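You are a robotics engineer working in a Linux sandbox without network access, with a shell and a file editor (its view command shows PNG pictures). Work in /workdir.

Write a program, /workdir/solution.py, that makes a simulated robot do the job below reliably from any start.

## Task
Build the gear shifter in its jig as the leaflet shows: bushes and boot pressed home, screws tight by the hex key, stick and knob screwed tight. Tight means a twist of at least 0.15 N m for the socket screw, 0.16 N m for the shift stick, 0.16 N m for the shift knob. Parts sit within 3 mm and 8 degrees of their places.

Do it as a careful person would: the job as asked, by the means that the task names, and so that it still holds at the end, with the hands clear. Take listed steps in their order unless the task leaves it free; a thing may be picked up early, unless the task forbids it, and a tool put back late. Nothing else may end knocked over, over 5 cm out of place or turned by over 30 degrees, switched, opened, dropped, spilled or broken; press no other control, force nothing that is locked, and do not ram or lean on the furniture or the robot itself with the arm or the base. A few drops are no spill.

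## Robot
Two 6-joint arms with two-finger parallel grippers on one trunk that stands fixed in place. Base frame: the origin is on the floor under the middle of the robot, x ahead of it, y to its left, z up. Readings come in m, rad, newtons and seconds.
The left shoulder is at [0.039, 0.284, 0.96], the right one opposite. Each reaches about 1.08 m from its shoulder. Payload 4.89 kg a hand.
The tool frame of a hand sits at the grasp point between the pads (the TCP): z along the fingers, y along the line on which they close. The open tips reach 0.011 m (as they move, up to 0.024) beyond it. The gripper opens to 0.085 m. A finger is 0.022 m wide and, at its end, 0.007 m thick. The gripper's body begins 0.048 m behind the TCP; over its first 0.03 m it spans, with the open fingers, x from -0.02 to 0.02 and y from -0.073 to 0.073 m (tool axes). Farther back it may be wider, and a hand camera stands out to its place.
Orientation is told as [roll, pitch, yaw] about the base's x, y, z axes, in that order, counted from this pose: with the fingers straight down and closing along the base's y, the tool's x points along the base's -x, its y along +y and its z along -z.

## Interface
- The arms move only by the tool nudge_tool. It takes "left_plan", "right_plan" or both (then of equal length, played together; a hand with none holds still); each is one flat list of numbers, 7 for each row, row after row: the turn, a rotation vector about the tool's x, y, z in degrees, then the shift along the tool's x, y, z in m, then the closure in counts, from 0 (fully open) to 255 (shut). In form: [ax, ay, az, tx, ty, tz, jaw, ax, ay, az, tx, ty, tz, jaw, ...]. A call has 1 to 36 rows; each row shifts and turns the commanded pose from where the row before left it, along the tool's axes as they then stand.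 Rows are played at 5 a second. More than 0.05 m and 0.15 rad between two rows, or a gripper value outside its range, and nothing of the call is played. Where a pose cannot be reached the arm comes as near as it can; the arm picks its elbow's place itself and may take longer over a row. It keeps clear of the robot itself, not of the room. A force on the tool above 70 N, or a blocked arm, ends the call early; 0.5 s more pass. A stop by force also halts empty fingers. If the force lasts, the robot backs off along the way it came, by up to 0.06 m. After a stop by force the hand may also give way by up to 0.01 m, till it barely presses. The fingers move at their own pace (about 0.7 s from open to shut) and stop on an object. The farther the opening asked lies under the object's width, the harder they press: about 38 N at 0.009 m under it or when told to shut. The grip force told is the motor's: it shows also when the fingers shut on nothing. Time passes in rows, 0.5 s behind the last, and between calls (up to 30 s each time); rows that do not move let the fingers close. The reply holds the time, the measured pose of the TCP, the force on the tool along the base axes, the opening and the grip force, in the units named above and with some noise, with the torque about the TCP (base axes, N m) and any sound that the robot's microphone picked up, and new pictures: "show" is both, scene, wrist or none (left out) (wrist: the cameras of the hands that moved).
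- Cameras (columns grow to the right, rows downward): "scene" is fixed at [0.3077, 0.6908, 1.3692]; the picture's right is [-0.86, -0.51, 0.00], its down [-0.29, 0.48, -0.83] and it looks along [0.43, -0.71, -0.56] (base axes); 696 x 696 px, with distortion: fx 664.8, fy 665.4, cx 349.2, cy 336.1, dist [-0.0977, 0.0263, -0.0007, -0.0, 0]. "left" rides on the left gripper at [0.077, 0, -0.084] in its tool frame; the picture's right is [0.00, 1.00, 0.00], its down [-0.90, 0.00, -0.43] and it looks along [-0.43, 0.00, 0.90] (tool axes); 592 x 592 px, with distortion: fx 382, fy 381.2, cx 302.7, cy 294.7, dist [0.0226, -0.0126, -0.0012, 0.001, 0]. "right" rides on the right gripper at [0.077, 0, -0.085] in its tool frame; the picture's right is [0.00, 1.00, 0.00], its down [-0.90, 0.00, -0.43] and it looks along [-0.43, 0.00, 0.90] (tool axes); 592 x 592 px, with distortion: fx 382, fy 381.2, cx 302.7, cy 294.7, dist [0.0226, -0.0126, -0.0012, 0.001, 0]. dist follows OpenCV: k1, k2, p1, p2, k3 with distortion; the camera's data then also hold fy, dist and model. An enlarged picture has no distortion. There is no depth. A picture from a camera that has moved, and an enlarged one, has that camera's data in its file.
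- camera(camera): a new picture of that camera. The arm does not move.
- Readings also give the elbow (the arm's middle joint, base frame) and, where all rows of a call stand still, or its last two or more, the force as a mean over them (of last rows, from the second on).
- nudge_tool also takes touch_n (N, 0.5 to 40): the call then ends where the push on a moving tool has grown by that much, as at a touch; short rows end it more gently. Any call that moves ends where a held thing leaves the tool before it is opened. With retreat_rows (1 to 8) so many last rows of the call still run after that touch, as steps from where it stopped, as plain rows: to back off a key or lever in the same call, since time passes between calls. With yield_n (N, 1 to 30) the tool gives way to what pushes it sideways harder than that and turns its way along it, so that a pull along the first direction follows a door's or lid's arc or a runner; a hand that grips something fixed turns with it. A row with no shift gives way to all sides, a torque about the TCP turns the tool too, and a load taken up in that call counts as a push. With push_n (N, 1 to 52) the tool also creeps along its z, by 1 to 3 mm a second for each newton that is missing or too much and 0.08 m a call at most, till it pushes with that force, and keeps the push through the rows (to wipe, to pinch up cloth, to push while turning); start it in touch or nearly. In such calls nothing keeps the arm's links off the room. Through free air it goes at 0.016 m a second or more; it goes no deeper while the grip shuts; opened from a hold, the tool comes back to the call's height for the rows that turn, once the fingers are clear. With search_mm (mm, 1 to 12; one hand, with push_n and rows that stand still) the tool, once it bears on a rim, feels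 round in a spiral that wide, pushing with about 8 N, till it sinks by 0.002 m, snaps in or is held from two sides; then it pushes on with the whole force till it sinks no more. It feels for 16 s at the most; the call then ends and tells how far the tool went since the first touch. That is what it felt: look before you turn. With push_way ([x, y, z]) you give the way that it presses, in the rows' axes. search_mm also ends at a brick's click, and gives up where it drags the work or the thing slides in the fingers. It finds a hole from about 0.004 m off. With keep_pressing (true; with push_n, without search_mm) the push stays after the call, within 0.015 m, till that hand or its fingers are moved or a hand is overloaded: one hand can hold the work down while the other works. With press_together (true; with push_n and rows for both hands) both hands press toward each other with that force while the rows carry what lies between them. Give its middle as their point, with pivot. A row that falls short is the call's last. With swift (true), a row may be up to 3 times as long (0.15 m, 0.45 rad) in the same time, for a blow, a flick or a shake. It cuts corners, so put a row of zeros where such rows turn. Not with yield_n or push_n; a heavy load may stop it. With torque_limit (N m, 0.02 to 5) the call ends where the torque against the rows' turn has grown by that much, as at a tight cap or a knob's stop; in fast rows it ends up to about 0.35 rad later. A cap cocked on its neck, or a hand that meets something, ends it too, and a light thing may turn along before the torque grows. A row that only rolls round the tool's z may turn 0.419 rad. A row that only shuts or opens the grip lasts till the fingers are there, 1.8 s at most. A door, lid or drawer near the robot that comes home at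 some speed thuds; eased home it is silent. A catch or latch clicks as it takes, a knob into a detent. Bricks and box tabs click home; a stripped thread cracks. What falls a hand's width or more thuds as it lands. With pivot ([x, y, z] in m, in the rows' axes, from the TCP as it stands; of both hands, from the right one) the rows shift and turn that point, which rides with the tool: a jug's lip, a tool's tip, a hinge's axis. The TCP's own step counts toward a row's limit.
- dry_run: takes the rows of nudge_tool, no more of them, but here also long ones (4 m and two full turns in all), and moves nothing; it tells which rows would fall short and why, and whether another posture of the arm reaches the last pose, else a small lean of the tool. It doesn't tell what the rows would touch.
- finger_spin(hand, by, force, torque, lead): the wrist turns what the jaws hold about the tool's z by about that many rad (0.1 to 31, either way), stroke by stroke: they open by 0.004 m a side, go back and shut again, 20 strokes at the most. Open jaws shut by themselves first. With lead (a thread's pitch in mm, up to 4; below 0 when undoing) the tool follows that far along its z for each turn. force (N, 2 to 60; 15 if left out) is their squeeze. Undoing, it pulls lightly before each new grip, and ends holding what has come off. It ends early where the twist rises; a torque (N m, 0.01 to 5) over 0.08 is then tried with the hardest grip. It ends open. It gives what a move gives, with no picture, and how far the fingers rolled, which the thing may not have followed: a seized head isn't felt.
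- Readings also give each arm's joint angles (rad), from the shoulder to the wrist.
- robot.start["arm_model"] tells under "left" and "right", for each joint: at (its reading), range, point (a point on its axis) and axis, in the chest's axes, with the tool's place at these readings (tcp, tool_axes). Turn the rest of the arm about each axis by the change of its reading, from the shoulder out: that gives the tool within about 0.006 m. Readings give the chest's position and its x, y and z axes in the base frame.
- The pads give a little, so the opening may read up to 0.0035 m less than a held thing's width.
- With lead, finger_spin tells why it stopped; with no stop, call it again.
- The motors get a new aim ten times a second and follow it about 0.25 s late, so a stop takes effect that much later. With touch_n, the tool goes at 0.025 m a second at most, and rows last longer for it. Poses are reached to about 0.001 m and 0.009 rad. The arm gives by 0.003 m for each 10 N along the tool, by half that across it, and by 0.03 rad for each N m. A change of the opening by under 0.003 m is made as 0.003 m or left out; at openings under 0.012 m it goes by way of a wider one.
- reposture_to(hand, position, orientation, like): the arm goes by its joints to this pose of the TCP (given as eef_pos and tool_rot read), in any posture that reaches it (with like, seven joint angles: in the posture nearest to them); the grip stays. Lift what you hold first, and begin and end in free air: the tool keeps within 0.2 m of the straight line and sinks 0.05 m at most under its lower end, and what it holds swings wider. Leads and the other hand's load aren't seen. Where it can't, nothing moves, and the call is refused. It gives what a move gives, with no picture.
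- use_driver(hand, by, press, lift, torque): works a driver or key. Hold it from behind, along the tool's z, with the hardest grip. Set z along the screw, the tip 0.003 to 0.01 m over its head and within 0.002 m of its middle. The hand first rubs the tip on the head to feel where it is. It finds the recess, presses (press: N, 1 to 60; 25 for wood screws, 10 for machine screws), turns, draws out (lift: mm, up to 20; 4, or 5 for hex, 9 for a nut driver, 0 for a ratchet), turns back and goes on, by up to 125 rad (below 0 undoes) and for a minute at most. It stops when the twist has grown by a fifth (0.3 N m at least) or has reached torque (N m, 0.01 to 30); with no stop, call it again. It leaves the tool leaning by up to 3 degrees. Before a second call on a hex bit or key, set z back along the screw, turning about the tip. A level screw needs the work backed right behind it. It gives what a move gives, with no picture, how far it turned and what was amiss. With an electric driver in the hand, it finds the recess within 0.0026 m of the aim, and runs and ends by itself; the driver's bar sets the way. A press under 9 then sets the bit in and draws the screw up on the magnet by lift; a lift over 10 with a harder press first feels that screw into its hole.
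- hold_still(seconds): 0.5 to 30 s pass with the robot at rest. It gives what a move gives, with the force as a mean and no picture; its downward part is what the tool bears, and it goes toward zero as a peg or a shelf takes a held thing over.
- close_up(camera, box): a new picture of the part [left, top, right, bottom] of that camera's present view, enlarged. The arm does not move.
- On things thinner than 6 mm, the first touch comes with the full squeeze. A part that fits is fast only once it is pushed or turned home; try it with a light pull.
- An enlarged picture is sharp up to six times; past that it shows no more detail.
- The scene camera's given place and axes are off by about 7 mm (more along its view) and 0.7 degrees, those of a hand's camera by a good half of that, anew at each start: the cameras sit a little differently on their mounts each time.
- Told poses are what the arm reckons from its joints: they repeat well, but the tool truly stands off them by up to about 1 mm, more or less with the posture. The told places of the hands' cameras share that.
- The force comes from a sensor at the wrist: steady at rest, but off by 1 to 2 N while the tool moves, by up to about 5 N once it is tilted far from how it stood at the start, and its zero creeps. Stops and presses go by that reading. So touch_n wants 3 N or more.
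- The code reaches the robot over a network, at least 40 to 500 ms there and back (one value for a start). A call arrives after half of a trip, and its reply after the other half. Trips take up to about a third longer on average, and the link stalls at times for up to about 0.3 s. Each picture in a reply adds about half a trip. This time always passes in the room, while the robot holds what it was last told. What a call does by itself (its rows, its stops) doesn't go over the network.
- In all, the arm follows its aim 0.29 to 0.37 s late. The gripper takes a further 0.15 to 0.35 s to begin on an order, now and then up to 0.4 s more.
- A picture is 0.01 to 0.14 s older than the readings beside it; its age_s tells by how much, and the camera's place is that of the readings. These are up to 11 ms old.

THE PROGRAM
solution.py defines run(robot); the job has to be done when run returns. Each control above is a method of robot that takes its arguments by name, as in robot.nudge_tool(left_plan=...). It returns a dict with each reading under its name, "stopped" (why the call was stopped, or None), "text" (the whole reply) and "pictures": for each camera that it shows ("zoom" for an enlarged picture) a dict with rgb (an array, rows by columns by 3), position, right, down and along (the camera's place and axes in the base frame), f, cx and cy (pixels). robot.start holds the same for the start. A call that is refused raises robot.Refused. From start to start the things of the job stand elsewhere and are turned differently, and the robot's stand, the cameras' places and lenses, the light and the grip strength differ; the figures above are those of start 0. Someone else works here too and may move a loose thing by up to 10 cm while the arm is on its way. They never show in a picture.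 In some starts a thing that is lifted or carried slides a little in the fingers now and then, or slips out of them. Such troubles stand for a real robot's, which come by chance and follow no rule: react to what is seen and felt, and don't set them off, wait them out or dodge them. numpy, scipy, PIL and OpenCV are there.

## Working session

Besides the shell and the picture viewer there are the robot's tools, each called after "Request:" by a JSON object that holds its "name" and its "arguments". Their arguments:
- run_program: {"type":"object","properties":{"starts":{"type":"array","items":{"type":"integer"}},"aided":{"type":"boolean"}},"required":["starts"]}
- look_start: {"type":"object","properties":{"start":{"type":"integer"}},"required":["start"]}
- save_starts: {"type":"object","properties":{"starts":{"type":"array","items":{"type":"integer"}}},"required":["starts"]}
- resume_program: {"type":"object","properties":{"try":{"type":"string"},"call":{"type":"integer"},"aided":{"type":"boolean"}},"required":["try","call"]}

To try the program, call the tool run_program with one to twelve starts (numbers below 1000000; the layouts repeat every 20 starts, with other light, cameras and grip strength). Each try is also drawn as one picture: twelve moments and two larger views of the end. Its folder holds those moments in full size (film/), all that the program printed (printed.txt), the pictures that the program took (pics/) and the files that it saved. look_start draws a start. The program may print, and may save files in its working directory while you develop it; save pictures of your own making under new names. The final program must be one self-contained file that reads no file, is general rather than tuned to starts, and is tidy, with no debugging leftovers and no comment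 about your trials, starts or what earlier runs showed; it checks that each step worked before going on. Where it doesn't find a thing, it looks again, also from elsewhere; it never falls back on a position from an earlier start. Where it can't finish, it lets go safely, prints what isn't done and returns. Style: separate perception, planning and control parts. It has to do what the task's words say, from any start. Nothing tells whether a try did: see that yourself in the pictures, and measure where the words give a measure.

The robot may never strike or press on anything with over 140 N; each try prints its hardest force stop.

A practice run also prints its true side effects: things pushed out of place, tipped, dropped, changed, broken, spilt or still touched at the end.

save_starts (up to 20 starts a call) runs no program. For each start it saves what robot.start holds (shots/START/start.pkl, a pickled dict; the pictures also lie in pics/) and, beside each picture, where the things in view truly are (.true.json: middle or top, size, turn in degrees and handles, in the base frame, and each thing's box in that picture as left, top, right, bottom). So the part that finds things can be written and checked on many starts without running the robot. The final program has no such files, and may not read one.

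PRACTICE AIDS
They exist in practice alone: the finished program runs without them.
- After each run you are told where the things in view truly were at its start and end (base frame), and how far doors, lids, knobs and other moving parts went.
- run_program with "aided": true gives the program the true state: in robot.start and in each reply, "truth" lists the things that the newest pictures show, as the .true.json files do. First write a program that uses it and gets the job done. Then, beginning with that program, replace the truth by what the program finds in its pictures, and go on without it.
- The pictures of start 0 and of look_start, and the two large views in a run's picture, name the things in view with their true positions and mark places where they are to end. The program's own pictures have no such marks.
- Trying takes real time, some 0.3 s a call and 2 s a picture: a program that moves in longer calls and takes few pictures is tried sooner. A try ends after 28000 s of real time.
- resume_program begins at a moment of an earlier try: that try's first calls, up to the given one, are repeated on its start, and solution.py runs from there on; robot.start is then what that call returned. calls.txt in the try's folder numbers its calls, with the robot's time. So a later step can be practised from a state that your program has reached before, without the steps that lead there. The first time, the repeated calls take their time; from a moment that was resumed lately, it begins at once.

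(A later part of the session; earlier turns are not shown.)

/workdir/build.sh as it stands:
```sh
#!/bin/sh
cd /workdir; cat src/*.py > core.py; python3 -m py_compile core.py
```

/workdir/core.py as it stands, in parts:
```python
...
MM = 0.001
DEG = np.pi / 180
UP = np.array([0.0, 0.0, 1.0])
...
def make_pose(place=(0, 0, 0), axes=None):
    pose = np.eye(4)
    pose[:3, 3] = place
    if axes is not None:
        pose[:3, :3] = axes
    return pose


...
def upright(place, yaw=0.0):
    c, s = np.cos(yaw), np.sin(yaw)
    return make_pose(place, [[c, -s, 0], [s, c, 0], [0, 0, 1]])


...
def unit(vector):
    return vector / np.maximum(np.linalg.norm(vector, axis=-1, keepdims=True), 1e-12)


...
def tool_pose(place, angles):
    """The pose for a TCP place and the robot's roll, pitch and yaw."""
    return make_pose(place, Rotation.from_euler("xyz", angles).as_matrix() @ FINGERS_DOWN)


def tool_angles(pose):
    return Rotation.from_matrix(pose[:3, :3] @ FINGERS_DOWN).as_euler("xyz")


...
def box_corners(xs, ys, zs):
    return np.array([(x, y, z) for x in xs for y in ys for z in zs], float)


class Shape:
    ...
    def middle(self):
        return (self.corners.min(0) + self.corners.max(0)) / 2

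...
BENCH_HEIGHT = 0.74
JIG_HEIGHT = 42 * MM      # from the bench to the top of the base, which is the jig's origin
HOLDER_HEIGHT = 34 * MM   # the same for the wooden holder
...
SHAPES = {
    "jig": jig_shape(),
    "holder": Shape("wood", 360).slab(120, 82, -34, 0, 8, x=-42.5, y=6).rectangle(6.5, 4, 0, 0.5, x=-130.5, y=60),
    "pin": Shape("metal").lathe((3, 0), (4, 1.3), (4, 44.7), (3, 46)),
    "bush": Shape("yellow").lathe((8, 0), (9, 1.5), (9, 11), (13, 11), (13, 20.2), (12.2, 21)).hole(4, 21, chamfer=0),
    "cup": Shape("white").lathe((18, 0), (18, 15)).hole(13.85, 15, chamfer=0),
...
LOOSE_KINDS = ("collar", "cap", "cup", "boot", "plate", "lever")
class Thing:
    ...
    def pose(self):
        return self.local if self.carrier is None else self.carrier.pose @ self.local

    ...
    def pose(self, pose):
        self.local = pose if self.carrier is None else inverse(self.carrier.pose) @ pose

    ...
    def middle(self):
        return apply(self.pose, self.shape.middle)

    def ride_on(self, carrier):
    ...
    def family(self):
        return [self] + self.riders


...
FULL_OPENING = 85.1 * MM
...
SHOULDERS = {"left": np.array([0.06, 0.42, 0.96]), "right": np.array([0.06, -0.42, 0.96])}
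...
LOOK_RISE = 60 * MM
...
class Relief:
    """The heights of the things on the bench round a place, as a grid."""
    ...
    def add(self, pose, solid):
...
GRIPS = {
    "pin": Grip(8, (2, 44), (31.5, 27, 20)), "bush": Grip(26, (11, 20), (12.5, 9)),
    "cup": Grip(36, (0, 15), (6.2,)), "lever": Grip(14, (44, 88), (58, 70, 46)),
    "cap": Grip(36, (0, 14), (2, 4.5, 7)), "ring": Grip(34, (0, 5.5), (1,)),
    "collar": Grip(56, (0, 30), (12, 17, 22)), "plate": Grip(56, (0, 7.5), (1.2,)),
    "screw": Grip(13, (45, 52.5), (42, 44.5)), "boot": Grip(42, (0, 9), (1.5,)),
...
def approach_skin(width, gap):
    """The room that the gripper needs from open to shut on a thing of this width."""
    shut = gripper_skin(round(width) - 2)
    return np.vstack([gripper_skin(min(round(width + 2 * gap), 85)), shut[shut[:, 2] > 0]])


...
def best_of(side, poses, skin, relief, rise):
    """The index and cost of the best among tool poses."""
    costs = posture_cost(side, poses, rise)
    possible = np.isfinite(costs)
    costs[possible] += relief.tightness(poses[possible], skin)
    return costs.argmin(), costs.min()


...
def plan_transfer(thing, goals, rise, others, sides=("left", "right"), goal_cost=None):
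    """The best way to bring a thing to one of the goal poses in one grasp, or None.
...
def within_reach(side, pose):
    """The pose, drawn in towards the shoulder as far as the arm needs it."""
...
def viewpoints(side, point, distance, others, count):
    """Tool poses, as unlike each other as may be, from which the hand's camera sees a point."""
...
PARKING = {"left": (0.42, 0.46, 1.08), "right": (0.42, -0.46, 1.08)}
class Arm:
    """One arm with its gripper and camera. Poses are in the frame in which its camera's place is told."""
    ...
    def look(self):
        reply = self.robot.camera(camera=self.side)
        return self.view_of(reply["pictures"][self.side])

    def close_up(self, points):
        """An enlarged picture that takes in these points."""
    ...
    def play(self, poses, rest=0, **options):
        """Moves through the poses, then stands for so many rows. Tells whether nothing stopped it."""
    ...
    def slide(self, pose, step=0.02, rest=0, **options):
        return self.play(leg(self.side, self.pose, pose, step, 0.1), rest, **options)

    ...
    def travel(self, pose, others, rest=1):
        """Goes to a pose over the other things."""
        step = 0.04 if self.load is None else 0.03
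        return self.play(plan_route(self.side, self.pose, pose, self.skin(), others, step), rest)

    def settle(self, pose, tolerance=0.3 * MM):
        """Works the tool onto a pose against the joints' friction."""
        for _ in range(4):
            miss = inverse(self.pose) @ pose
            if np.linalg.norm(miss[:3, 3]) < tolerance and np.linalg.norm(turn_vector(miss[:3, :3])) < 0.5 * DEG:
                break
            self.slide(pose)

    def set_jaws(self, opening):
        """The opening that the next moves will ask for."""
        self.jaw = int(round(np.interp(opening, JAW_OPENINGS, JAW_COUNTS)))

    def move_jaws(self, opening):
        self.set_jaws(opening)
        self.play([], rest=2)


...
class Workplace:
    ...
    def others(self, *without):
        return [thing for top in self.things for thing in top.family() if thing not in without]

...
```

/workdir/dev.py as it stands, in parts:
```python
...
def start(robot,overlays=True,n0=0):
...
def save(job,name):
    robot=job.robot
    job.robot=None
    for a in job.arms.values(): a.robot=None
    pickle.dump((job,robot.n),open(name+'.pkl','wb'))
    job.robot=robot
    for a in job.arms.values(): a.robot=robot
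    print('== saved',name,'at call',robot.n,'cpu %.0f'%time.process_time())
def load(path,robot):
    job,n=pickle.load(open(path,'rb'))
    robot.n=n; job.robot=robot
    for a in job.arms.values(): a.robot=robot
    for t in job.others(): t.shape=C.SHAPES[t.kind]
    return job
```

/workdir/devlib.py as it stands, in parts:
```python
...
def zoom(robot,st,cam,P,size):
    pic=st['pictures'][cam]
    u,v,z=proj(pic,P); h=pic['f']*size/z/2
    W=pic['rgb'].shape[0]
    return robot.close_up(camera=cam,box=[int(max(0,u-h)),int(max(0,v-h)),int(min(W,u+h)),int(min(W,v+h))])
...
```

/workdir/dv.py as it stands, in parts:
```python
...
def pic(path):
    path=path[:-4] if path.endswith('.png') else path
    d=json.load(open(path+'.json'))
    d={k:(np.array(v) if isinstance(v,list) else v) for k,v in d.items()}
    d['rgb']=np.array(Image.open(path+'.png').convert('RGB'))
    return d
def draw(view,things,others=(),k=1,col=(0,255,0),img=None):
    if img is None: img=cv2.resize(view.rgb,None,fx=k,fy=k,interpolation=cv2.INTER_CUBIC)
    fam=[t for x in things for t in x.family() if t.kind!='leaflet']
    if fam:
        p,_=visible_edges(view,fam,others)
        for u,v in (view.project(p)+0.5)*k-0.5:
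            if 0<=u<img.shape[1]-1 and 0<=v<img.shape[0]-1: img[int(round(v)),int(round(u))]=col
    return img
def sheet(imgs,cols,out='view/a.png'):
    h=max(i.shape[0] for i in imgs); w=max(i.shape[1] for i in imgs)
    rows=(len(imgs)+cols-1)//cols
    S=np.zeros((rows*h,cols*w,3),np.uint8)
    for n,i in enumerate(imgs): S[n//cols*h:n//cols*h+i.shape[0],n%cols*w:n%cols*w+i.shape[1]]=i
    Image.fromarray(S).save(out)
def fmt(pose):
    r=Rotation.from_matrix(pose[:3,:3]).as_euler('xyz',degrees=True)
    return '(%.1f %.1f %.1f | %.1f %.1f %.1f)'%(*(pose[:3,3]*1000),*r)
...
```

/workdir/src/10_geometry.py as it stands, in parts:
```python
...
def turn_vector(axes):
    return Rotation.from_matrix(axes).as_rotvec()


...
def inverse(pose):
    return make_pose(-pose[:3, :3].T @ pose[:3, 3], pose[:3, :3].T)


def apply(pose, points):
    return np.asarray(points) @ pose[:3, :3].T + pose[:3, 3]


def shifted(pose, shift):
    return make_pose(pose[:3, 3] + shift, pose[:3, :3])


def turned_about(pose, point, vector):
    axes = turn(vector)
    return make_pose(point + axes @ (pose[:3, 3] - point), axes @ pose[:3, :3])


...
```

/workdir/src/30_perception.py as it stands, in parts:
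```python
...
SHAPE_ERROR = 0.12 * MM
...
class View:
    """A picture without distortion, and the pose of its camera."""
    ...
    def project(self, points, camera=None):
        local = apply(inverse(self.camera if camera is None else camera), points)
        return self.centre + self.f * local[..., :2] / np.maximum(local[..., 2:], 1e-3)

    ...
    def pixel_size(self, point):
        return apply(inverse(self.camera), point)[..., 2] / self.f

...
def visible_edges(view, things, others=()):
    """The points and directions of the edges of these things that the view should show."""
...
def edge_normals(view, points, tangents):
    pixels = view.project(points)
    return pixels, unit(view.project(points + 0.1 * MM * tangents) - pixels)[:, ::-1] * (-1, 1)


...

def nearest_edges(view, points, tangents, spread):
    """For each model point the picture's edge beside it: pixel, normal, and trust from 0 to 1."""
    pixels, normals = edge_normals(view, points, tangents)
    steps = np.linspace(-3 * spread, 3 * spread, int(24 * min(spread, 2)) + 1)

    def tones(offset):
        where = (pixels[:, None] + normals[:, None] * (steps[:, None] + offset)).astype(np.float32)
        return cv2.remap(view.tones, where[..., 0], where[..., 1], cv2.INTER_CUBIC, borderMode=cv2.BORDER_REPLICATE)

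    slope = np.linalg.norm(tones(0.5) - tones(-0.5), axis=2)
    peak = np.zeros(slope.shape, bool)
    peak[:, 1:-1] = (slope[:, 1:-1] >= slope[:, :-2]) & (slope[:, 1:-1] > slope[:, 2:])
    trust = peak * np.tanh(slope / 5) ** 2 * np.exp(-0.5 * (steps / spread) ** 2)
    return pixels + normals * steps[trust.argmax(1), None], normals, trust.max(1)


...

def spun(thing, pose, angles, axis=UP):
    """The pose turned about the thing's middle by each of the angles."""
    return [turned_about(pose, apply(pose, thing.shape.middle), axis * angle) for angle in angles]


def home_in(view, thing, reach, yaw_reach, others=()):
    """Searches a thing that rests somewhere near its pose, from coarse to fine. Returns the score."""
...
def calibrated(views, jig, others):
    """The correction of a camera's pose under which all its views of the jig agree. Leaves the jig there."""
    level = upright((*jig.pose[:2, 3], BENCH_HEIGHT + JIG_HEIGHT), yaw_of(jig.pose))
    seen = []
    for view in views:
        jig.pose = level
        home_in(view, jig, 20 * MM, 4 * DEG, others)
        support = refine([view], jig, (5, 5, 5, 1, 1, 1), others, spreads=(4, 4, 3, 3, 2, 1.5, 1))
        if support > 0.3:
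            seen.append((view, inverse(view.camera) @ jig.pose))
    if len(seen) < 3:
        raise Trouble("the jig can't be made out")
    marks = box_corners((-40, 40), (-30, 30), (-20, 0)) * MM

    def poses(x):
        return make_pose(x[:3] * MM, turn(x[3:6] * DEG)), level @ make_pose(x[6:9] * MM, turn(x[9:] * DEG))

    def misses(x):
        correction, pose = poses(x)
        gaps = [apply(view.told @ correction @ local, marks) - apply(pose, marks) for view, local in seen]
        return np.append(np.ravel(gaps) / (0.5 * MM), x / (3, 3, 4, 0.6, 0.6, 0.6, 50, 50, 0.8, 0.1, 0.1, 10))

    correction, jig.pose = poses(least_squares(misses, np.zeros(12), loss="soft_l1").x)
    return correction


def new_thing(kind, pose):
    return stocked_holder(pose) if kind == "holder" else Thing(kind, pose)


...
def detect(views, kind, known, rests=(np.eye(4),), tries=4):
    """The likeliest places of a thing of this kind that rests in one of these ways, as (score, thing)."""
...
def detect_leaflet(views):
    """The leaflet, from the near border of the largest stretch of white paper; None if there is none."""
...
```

View /workdir/view/a.png

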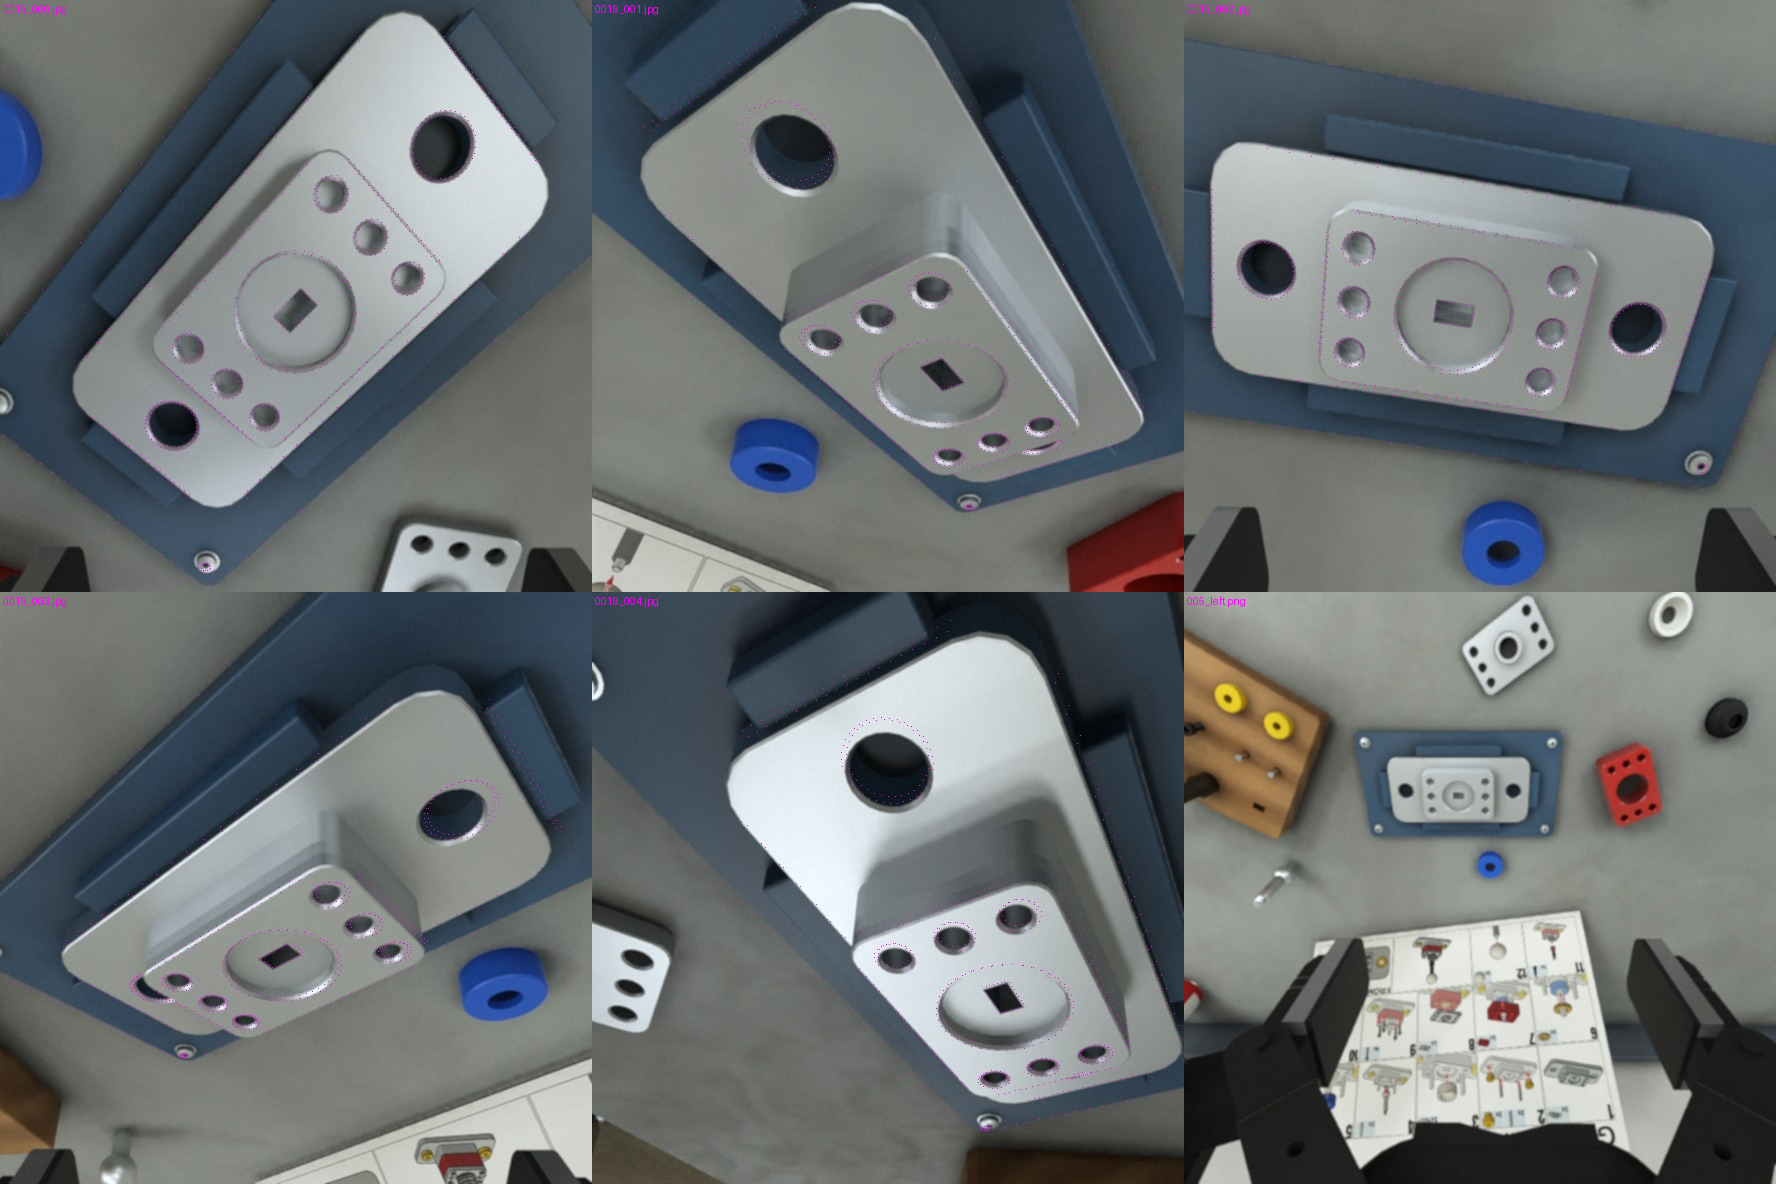

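```bash
cd /workdir && python3 - <<'EOF'
s=open('src/30_perception.py').read()
a=s.index('def nearest_edges('); b=s.index('def spun(')
s=s[:a]+'''def edges_beside(view, pixels, normals, spread):
    """The picture's edges across each model point: their offsets in pixels, and their strengths from 0 to 1."""
    steps = np.linspace(-3.5 * spread, 3.5 * spread, int(14 * max(spread, 2)) + 1)

    def tones(offset):
        where = (pixels[:, None] + normals[:, None] * (steps[:, None] + offset)).astype(np.float32)
        return cv2.remap(view.tones, where[..., 0], where[..., 1], cv2.INTER_CUBIC, borderMode=cv2.BORDER_REPLICATE)

    slope = np.linalg.norm(tones(0.5) - tones(-0.5), axis=2)
    before, here, after = slope[:, :-2], slope[:, 1:-1], slope[:, 2:]
    strengths = np.where((here >= before) & (here > after), np.tanh(here / 5) ** 2, 0)
    offsets = steps[1:-1] + (steps[1] - steps[0]) * (after - before) / np.maximum(4 * here - 2 * (after + before), 1e-6)
    best = np.argsort(-strengths, axis=1)[:, :8]
    return np.take_along_axis(offsets, best, 1), np.take_along_axis(strengths, best, 1)


def refine(views, thing, slack, others=(), axes=np.eye(3), spreads=(4, 2.5, 1.5, 1), expected=None):
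    """Draws a thing onto the edges in the views. Returns the share of its edges that were found.

    slack tells how far it may be from the expected pose: three shifts in mm and three turns in
    degrees, along the given axes. spreads tell how far, in pixels, each round looks for edges.
    """
    origin = thing.pose if expected is None else expected
    pivot = apply(origin, thing.shape.middle)
    scale = np.repeat([MM, DEG], 3) * slack

    def placed(x):
        return shifted(turned_about(origin, pivot, axes @ (x * scale)[3:]), axes @ (x * scale)[:3])

    x = np.append(axes.T @ (thing.middle - pivot), axes.T @ turn_vector(thing.pose[:3, :3] @ origin[:3, :3].T)) / scale
    support = 0.0
    for spread in spreads:
        findings, nudges = [], [placed(x + 0.01 * step) @ inverse(thing.pose) for step in np.eye(6)]
        for view in views:
            points, tangents = visible_edges(view, thing.family(), others)
            if len(points) >= 8:
                pixels, normals = edge_normals(view, points, tangents)
                slopes = [((view.project(apply(nudge, points)) - pixels) * normals).sum(1) / 0.01 for nudge in nudges]
                doubt = np.maximum(SHAPE_ERROR / view.pixel_size(points), 0.7) ** 2 * max(1.0, len(points) / 80)
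                findings.append((*edges_beside(view, pixels, normals, spread), np.transpose(slopes), doubt))
        if not findings:
            return 0.0
        offsets, strengths, slopes, doubt = map(np.concatenate, zip(*findings))
        change = np.zeros(6)
        for _ in range(12):
            pulls = strengths * np.exp(-0.5 * ((offsets - (slopes @ change)[:, None]) / spread) ** 2)
            shares = pulls / (pulls.sum(1, keepdims=True) + 0.25) / doubt[:, None]
            change = np.linalg.solve(slopes.T @ (slopes * shares.sum(1, keepdims=True)) + np.eye(6),
                                     slopes.T @ (shares * offsets).sum(1) - x)
        x += change
        thing.pose, support = placed(x), pulls.max(1).sum() / (len(pulls) + 10)
    return support


'''+s[b:]
s=s.replace("spreads=(4, 4, 3, 3, 2, 1.5, 1))","spreads=(10, 6, 4, 2.5, 1.5, 1))")
open('src/30_perception.py','w').write(s)
EOF
./build.sh; cat > t6.py <<'EOF'
from dv import *
import sys
orig=C.refine; sup=[]
def rf(*a,**k):
    s=orig(*a,**k); sup.append(round(s,2)); return s
C.refine=rf
imgs=[]
for s in range(10):
    job,_=pickle.load(open(f'runs/006_start{s}/calib.pkl','rb'))
    for t in job.others(): t.shape=SHAPES[t.kind]
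    fs=sorted(glob.glob(f'runs/006_start{s}/pics/*zoom.png'))
    for side,f in (('left',fs[:5]),('right',fs[5:])):
        views=[View(pic(x),hand=side) for x in f]; sup.clear(); t0=time.time()
        c=calibrated(views,job.jig,[])
        res=[]
        P=job.jig.pose
        for v in views:
            v.correction=c; job.jig.pose=P; orig([v],job.jig,(3,3,3,1,1,1),spreads=(2,1.5,1)); res.append(np.linalg.norm(job.jig.pose[:3,3]-P[:3,3])*1000)
            if s==0 and side=='left': imgs.append(draw(v,[job.jig],col=(255,0,255)))
        print(s,side,[float(x) for x in sup],fmt(c),fmt(P),np.round(res,2),'%.1fs'%(time.time()-t0))
sheet(imgs,3)
EOF
python3 t6.py
```

```text
0 left [0.73, 0.7, 0.73, 0.75, 0.62] (-2.6 3.4 -4.3 | -0.2 -0.4 -0.1) (830.3 60.5 782.2 | -0.0 -0.0 90.0) [0.28 0.16 0.27 0.09 0.26] 0.9s
0 right [0.73, 0.67, 0.72, 0.77, 0.71] (-0.5 0.1 -1.0 | 0.1 -0.1 -0.0) (828.9 60.6 782.4 | 0.0 -0.0 89.9) [0.27 0.28 0.23 0.35 0.35] 0.9s
1 left [0.74, 0.68, 0.73, 0.7, 0.68] (-6.8 -2.2 1.7 | 0.4 0.1 0.4) (830.9 9.4 782.0 | -0.0 0.0 90.0) [0.22 0.21 0.09 0.27 0.28] 0.8s
1 right [0.78, 0.72, 0.8, 0.77, 0.75] (3.3 -2.5 0.5 | -0.0 -0.0 -0.4) (830.6 10.9 781.6 | 0.0 -0.0 90.1) [0.5  0.13 0.27 0.18 0.19] 0.8s
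2 left [0.8, 0.73, 0.79, 0.71, 0.79] (0.4 -1.0 0.8 | -0.1 0.2 0.2) (830.5 -40.5 781.5 | 0.0 0.0 90.0) [0.44 0.28 0.16 0.19 0.2 ] 0.9s
2 right [0.76, 0.73, 0.82, 0.77, 0.77] (-1.4 -3.3 -1.9 | -0.0 0.2 -0.3) (829.8 -39.4 780.8 | 0.0 0.0 90.1) [0.2  0.24 0.43 0.37 0.7 ] 0.9s
3 left [0.73, 0.74, 0.74, 0.68, 0.74] (1.4 0.7 1.8 | -0.0 0.4 0.0) (880.7 9.4 781.6 | 0.0 -0.1 -90.1) [0.27 0.11 0.4  0.12 0.1 ] 0.9s
3 right [0.78, 0.72, 0.8, 0.77, 0.77] (-3.3 -1.6 -2.7 | 0.2 -0.1 0.4) (881.7 9.2 782.8 | 0.0 0.1 -90.3) [0.7  0.35 0.1  0.54 0.24] 0.9s
4 left [0.74, 0.74, 0.73, 0.66, 0.75] (-0.2 -1.2 -2.3 | -0.2 0.1 0.1) (879.5 11.1 781.4 | -0.0 0.1 -90.1) [0.12 0.24 0.28 0.27 0.22] 0.9s
4 right [0.82, 0.74, 0.83, 0.78, 0.78] (-3.0 -3.3 -0.1 | 0.1 0.2 -0.1) (879.2 9.1 781.6 | 0.0 0.1 -90.1) [0.59 0.2  0.16 0.35 0.18] 1.0s
5 left [0.77, 0.73, 0.78, 0.73, 0.67] (3.5 3.3 -3.3 | -0.1 0.1 0.0) (830.3 60.3 781.4 | 0.0 -0.0 90.1) [0.14 0.23 0.15 0.58 0.46] 0.9s
5 right [0.77, 0.7, 0.8, 0.79, 0.77] (1.9 2.4 -0.4 | 0.1 0.5 -0.2) (828.8 61.4 781.3 | 0.0 -0.1 90.0) [0.36 0.99 0.21 0.33 0.31] 0.9s
6 left [0.78, 0.81, 0.81, 0.74, 0.83] (0.1 -0.9 5.8 | -0.1 0.4 0.2) (880.0 10.4 781.8 | 0.1 -0.0 -89.8) [0.76 0.33 0.14 0.31 0.94] 0.9s
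6 right [0.78, 0.74, 0.78, 0.76, 0.77] (-1.7 1.3 3.4 | -0.1 -0.0 -0.3) (878.1 10.0 781.4 | -0.0 0.0 -89.9) [0.22 0.14 0.28 0.14 0.13] 0.9s
7 left [0.82, 0.73, 0.81, 0.73, 0.71] (-1.5 -2.8 4.1 | 0.0 0.1 0.1) (829.4 59.8 781.5 | -0.0 -0.0 -90.0) [0.39 0.35 0.25 0.43 0.33] 0.9s
7 right [0.69, 0.64, 0.7, 0.72, 0.67] (3.0 1.4 -3.1 | -0.1 0.0 0.1) (830.0 58.6 781.4 | 0.0 -0.0 -90.1) [0.18 0.16 0.19 0.34 0.16] 0.9s
8 left [0.77, 0.77, 0.8, 0.75, 0.79] (-2.0 -5.4 2.3 | -0.1 -0.2 0.4) (830.1 -40.7 782.5 | -0.0 -0.0 90.3) [0.37 0.09 0.19 0.47 0.06] 0.9s
8 right [0.7, 0.71, 0.78, 0.72, 0.75] (-2.2 0.2 0.1 | -0.3 0.1 0.1) (831.2 -40.0 781.8 | 0.0 -0.0 89.6) [0.06 0.26 0.27 0.21 0.37] 0.9s
9 left [0.8, 0.74, 0.77, 0.74, 0.77] (-1.1 0.6 11.2 | -0.1 0.2 0.0) (830.9 -39.9 781.8 | 0.0 -0.0 -89.8) [0.24 0.61 0.2  0.24 0.4 ] 0.9s
9 right [0.67, 0.68, 0.74, 0.7, 0.67] (1.0 0.4 -2.4 | -0.1 -0.2 -0.2) (829.7 -39.2 781.5 | 0.0 0.0 -89.9) [0.13 0.26 0.26 0.25 0.4 ] 0.9s
```

```bash
cd /workdir && python3 - <<'EOF'
s=open('src/20_shapes.py').read()
s=s.replace("JIG_HEIGHT = 42 * MM      #","JIG_HEIGHT = 41.5 * MM    #")
open('src/20_shapes.py','w').write(s)
s=open('src/30_perception.py').read()
s=s.replace("x / (3, 3, 4, 0.6,","x / (3, 3, 5, 0.6,")
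s=s.replace('''def new_thing(''','''def fit_in_hand(view, thing, tool, others):
    """Finds how a thing sits in the fingers, where it may have slid or swung. Returns the share of its edges found."""
    expected, axes = thing.pose, tool[:3, :3]
    twist = 3 if thing.kind == "lever" else 0.5
    support = refine([view], thing, (0.4, 0.25, 0.4, 0.5, 1.0, twist), others, axes, spreads=(3, 2, 1.5, 1))
    return support


def new_thing(''')
open('src/30_perception.py','w').write(s)
EOF
cat > src/60_job.py <<'EOF'
# ======================================================================================
# The job
# ======================================================================================

SURVEY_PLACES = {"left": ((0.76, 0.10), (0.76, 0.36)), "right": ((0.76, -0.38), (0.76, -0.12))}
ON_BENCH = (3, 3, 0.3, 0.05, 0.05, 4)
IN_HOLDER = (1, 1, 0.3, 0.5, 0.5, 3)


def box_round(thing, margin):
    corners = apply(thing.pose, thing.shape.corners)
    return box_corners(*zip(corners.min(0) - (margin, margin, 0), corners.max(0) + (margin, margin, 0)))


class Workplace:
    """The arms, and what is known of the things on the bench."""

    def __init__(self, robot):
        self.robot, self.things = robot, []
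        self.arms = {side: Arm(robot, side) for side in SHOULDERS}
        self.jig = self.holder = None

    def others(self, *without):
        return [thing for top in self.things for thing in top.family() if thing not in without]

    def park(self, side):
        arm = self.arms[side]
        place = tool_pose(PARKING[side], (0, 0, 0))
        if np.linalg.norm(arm.pose[:3, 3] - place[:3, 3]) > 0.02:
            arm.travel(place, self.others(arm.load), rest=0)

    def use(self, side):
        """The arm of that side, with the other one out of the way."""
        self.park("left" if side == "right" else "right")
        return self.arms[side]

    def overview(self, shift=(0, 0)):
        """Pictures of the whole bench from above."""
        views = []
        for stop in range(2):
            for side in sorted(self.arms, key=lambda side: -abs(SURVEY_PLACES[side][stop][1])):
                arm = self.arms[side]
                arm.set_jaws(FULL_OPENING)
                place = tool_pose((*np.add(SURVEY_PLACES[side][stop], shift), 1.12), (0, 2 * DEG, 0))
                arm.travel(within_reach(side, place), self.others(arm.load))
                views.append(arm.look())
        return views

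    def survey(self):
        views = self.overview()
        leaflet = detect_leaflet(views)
        self.things += [leaflet] if leaflet else []
        self.jig = detect(views, "jig", self.others())[0][1]
        self.things.append(self.jig)
        self.holder = detect(views, "holder", self.others())[0][1]
        self.things.append(self.holder)
        for side in self.arms:
            self.calibrate(side)
        for view in views:
            view.correction = self.arms[view.hand].correction
        self.things.remove(self.holder)
        for kind in ("holder",) + LOOSE_KINDS:
            finds = detect(views, kind, self.others())
            if kind == "lever":
                finds += detect(views, kind, self.others(), SHAPES[kind].toppled_poses)
            score, thing = max(finds, key=lambda find: find[0])
            print(kind, round(score, 2), thing.middle.round(3))
            self.things.append(thing)
        self.holder = next(t for t in self.things if t.kind == "holder")

    def calibrate(self, side):
        """Finds how the hand's camera sits on its mount, from pictures of the jig from several sides."""
        arm, views = self.use(side), []
        for pose in viewpoints(side, self.jig.pose[:3, 3], 0.21, self.others(), 5):
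            arm.travel(pose, self.others(), rest=2)
            views.append(arm.close_up(apply(self.jig.pose, box_corners((-85, 85), (-45, 45), (-22, 0)) * MM)))
        arm.correction = calibrated(views, self.jig, self.others())

    def sight(self, arm, thing):
        """Takes a close look at a thing from where the hand is. Returns the share of its edges found."""
        view = arm.close_up(box_round(thing, 30 * MM if thing.carrier else 15 * MM))
        if thing.carrier:
            home_in(view, thing.carrier, 8 * MM, 1.5 * DEG, self.others())
            refine([view], thing.carrier, (3, 3, 0.3, 0.05, 0.05, 1), self.others())
            home_in(view, thing, 2 * MM, 5 * DEG, self.others())
            return refine([view], thing, IN_HOLDER, self.others())
        home_in(view, thing, 12 * MM, 6 * DEG, self.others())
        return refine([view], thing, ON_BENCH, self.others())

    def take(self, thing, goals, rise):
        plan = plan_transfer(thing, goals, rise, self.others(thing))
        arm = self.use(plan.side)
        arm.set_jaws(FULL_OPENING)
        arm.travel(shifted(plan.pick, LOOK_RISE * UP), self.others(), rest=2)
        self.sight(arm, thing)
        plan = plan_transfer(thing, goals, rise, self.others(thing), (plan.side,))
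        print("plan", thing.kind, plan.side, round(plan.cost, 2), plan.gap, np.degrees(tool_angles(plan.pick)), np.degrees(tool_angles(plan.place)))
        width = GRIPS[thing.kind].width * MM
        arm.set_jaws(width + 2 * plan.gap * MM)
        above = apply(thing.pose, thing.shape.corners)[:, 2].max() - plan.pick[2, 3] + 30 * MM
        arm.travel(shifted(plan.pick, above * UP), self.others(), rest=0)
        arm.settle(shifted(plan.pick, above * UP))
        arm.slide(plan.pick, 5 * MM, touch_n=8)
        arm.settle(plan.pick, 0.5 * MM)
        arm.move_jaws(max(width - 12 * MM, 0))
        thing.ride_on(None)
        if thing not in self.things:
            self.things.append(thing)
        arm.load, arm.hold = thing, centred(thing.kind, inverse(arm.pose) @ thing.pose)
        arm.slide(shifted(arm.pose, 38 * MM * UP), 8 * MM)
        return arm, plan

    def hover(self, arm, goals, rise):
        thing = arm.load
        skin = approach_skin(GRIPS[thing.kind].width, 3.5)
        best, cost = best_of(arm.side, goals @ inverse(arm.hold), skin, Relief(self.others(thing), goals[0][:3, 3]), rise)
        seat = inverse(self.jig.pose) @ goals[best]
        arm.travel(shifted(goals[best] @ inverse(arm.hold), rise * UP), self.others(thing), rest=2)
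        view = arm.close_up(np.vstack([box_round(thing, 5 * MM), apply(self.jig.pose, box_corners((-42, 42), (-28, 28), (0,)) * MM)]))
        fit_in_hand(view, thing, arm.pose, self.others())
        arm.hold = inverse(arm.pose) @ thing.pose
        refine([view], self.jig, (1, 1, 0.5, 0.1, 0.1, 0.3), self.others())
        return seat

    def let_go(self, arm, seat):
        thing, arm.load = arm.load, None
        arm.move_jaws(GRIPS[thing.kind].width * MM + 8 * MM)
        self.things.remove(thing)
        thing.pose = self.jig.pose @ seat
        thing.ride_on(self.jig)
        arm.slide(shifted(arm.pose, 30 * MM * UP), 10 * MM)


EOF
cat >> src/40_planning.py <<'EOF'
def centred(kind, hold):
    """A thing's pose in the tool frame once the pads have drawn it to their middle and squared it."""
    axis = unit(hold[:3, 2] * (1, 0, 1))
    if SHAPES[kind].period and kind != "lever":
        side = np.array([0, np.sign(hold[1, 1]), 0])
    else:
        side = unit(np.cross(axis, hold[:3, 0]))
    grip = np.array([0, 0, np.mean(GRIPS[kind].band) * MM])
    axes = np.column_stack([np.cross(side, axis), side, axis])
    return make_pose(apply(hold, grip) * (1, 0, 1) - axes @ grip, axes)


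EOF
./build.sh; cat > solution.py <<'EOF'
import sys; sys.path.insert(0,'/workdir')
import dev, core as C, numpy as np
from core import *
from dv import fmt
STEPS=[('pin',(-32,0,-12),12),('pin',(32,0,-12),12),('bush',(-66,0,-33),11),('bush',(66,0,-33),11),('cup',(0,0,-5),5),('lever',(0,0,-20),30),('cap',(0,0,10),71),('ring',(0,0,25),56),('collar',(0,0,0),81),('plate',(0,0,31),50)]
def run(robot):
    robot=dev.start(robot)
    job=C.Workplace(robot)
    job.survey()
    dev.save(job,'calib')
    for n,(kind,place,entry) in enumerate(STEPS):
        thing=next(t for t in job.others() if t.kind==kind and t.carrier is not job.jig)
        goal=job.jig.pose@upright(np.array(place)*MM)
        goals=np.array([goal@upright((0,0,0),a) for a in ((0,np.pi) if thing.shape.period else np.arange(0,360,10)*DEG)])
        rise=(entry+7)*MM
        arm,plan=job.take(thing,goals,rise)
        seat=job.hover(arm,goals,rise)
        tool=job.jig.pose@seat@inverse(arm.hold)
        arm.settle(shifted(tool,(rise-3*MM)*UP))
        rel=lambda: fmt(inverse(job.jig.pose@seat)@thing.pose)
        print('aligned',rel())
        arm.slide(shifted(tool,-4*MM*UP),3*MM,touch_n=8)
        print('down',kind,rel())
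        arm.play([],rest=3)
        for k in range(3):
            arm.play([shifted(arm.pose,-1.5*MM*UP)],rest=3)
            print('push',kind,rel())
        arm.play([shifted(arm.pose,3*MM*UP)])
        job.let_go(arm,seat)
        v=arm.close_up(box_round(thing,25*MM))
        P=thing.pose
        refine([v],thing,(0.5,0.5,3,1,1,1),job.others(),spreads=(10,6,4,2.5,1.5,1))
        print('result',kind,fmt(inverse(job.jig.pose)@thing.pose))
        dev.save(job,'s%d'%n)
EOF
```

```text
(no output)
```

Request:
{"name": "run_program", "arguments": {"starts": [1,5], "aided": true}}

```text
start 1: the program ran to its end; ended at 573 s after 298 calls; force stops 0; side effects: none; picture: runs/007_start1/film.png
truly, at the start (base frame, m): dowel pin middle [0.72, -0.216, 0.767], turned -65.0 degrees; dowel pin middle [0.735, -0.248, 0.767], turned -65.0 degrees; white pivot cup middle [0.703, -0.099, 0.748], turned -24.0 degrees; blue pivot cap middle [0.78, 0.171, 0.747], turned -8.0 degrees; ball lever middle [0.858, -0.123, 0.79], turned 41.0 degrees; brass thrust ring middle [0.737, -0.374, 0.785], turned -65.0 degrees; red collar middle [0.947, 0.044, 0.756], turned -36.0 degrees; retainer plate middle [0.848, 0.4, 0.747], turned 70.0 degrees; yellow mount bush middle [0.677, -0.248, 0.773], turned -65.0 degrees; yellow mount bush middle [0.699, -0.293, 0.773], turned -65.0 degrees; socket screw middle [0.753, -0.295, 0.77], turned -65.0 degrees; socket screw middle [0.768, -0.327, 0.77], turned -65.0 degrees; socket screw middle [0.783, -0.358, 0.77], turned -65.0 degrees; socket screw middle [0.798, -0.39, 0.77], turned -65.0 degrees; dust boot middle [0.747, 0.377, 0.752], turned 73.0 degrees; shift stick middle [0.798, -0.251, 0.816], turned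 -65.0 degrees
truly, at the end (base frame, m): blue pivot cap middle [0.83, 0.01, 0.799], turned -38.0 degrees; ball lever middle [0.83, 0.01, 0.811], turned 87.0 degrees; brass thrust ring middle [0.83, 0.01, 0.81], turned -10.0 degrees; red collar middle [0.83, 0.01, 0.798], turned -90.0 degrees; retainer plate middle [0.83, 0.01, 0.821], turned -90.0 degrees; yellow mount bush middle [0.83, -0.056, 0.761], turned 49.0 degrees; yellow mount bush middle [0.83, 0.076, 0.761], turned 19.0 degrees; socket screw middle [0.798, -0.39, 0.77], turned -65.0 degrees; dust boot middle [0.747, 0.377, 0.752], turned 73.0 degrees; shifter base middle [0.83, 0.01, 0.765], turned -90.0 degrees; shifter leaflet middle [1.134, 0.117, 0.873], turned -89.0 degrees; shifter parts rack middle [0.764, -0.301, 0.763], turned -65.0 degrees; orange hex key middle [0.849, -0.358, 0.815], turned -65.0 degrees

start 5: the program ran to its end; ended at 555 s after 296 calls; force stops 0; side effects: none; picture: runs/007_start5/film.png
truly, at the start (base frame, m): dowel pin middle [0.723, -0.14, 0.767], turned -76.0 degrees; dowel pin middle [0.732, -0.174, 0.767], turned -76.0 degrees; white pivot cup middle [0.704, 0.119, 0.748], turned -114.0 degrees; blue pivot cap middle [0.803, 0.399, 0.747], turned 24.0 degrees; ball lever middle [0.923, -0.147, 0.79], turned 59.0 degrees; brass thrust ring middle [0.71, -0.298, 0.785], turned -76.0 degrees; red collar middle [0.668, 0.015, 0.756], turned -173.0 degrees; retainer plate middle [0.917, 0.334, 0.747], turned -60.0 degrees; yellow mount bush middle [0.676, -0.162, 0.773], turned -76.0 degrees; yellow mount bush middle [0.688, -0.211, 0.773], turned -76.0 degrees; socket screw middle [0.741, -0.223, 0.77], turned -76.0 degrees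; socket screw middle [0.749, -0.257, 0.77], turned -76.0 degrees; socket screw middle [0.758, -0.291, 0.77], turned -76.0 degrees; socket screw middle [0.767, -0.325, 0.77], turned -76.0 degrees; dust boot middle [0.663, 0.282, 0.752], turned -88.0 degrees; shift stick middle [0.794, -0.189, 0.816], turned -76.0 degrees
truly, at the end (base frame, m): dowel pin middle [0.83, 0.091, 0.795], turned -54.0 degrees; white pivot cup middle [0.639, 0.086, 0.748], turned -112.0 degrees; blue pivot cap middle [0.83, 0.06, 0.798], turned -37.0 degrees; ball lever middle [0.83, 0.06, 0.81], turned 89.0 degrees; red collar middle [0.83, 0.059, 0.798], turned 90.0 degrees; retainer plate middle [0.83, 0.058, 0.821], turned -90.0 degrees; yellow mount bush middle [0.83, 0.126, 0.761], turned -130.0 degrees; yellow mount bush middle [0.83, -0.006, 0.761], turned 11.0 degrees; socket screw middle [0.741, -0.223, 0.77], turned -76.0 degrees; socket screw middle [0.749, -0.257, 0.77], turned -76.0 degrees; socket screw middle [0.758, -0.291, 0.77], turned -76.0 degrees; socket screw middle [0.767, -0.325, 0.77], turned -76.0 degrees; dust boot middle [0.663, 0.282, 0.752], turned -88.0 degrees; shift stick middle [0.794, -0.189, 0.816], turned -76.0 degrees; shift knob middle [0.807, -0.247, 0.795], turned -76.0 degrees; shifter base middle [0.83, 0.06, 0.765], turned -90.0 degrees
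```

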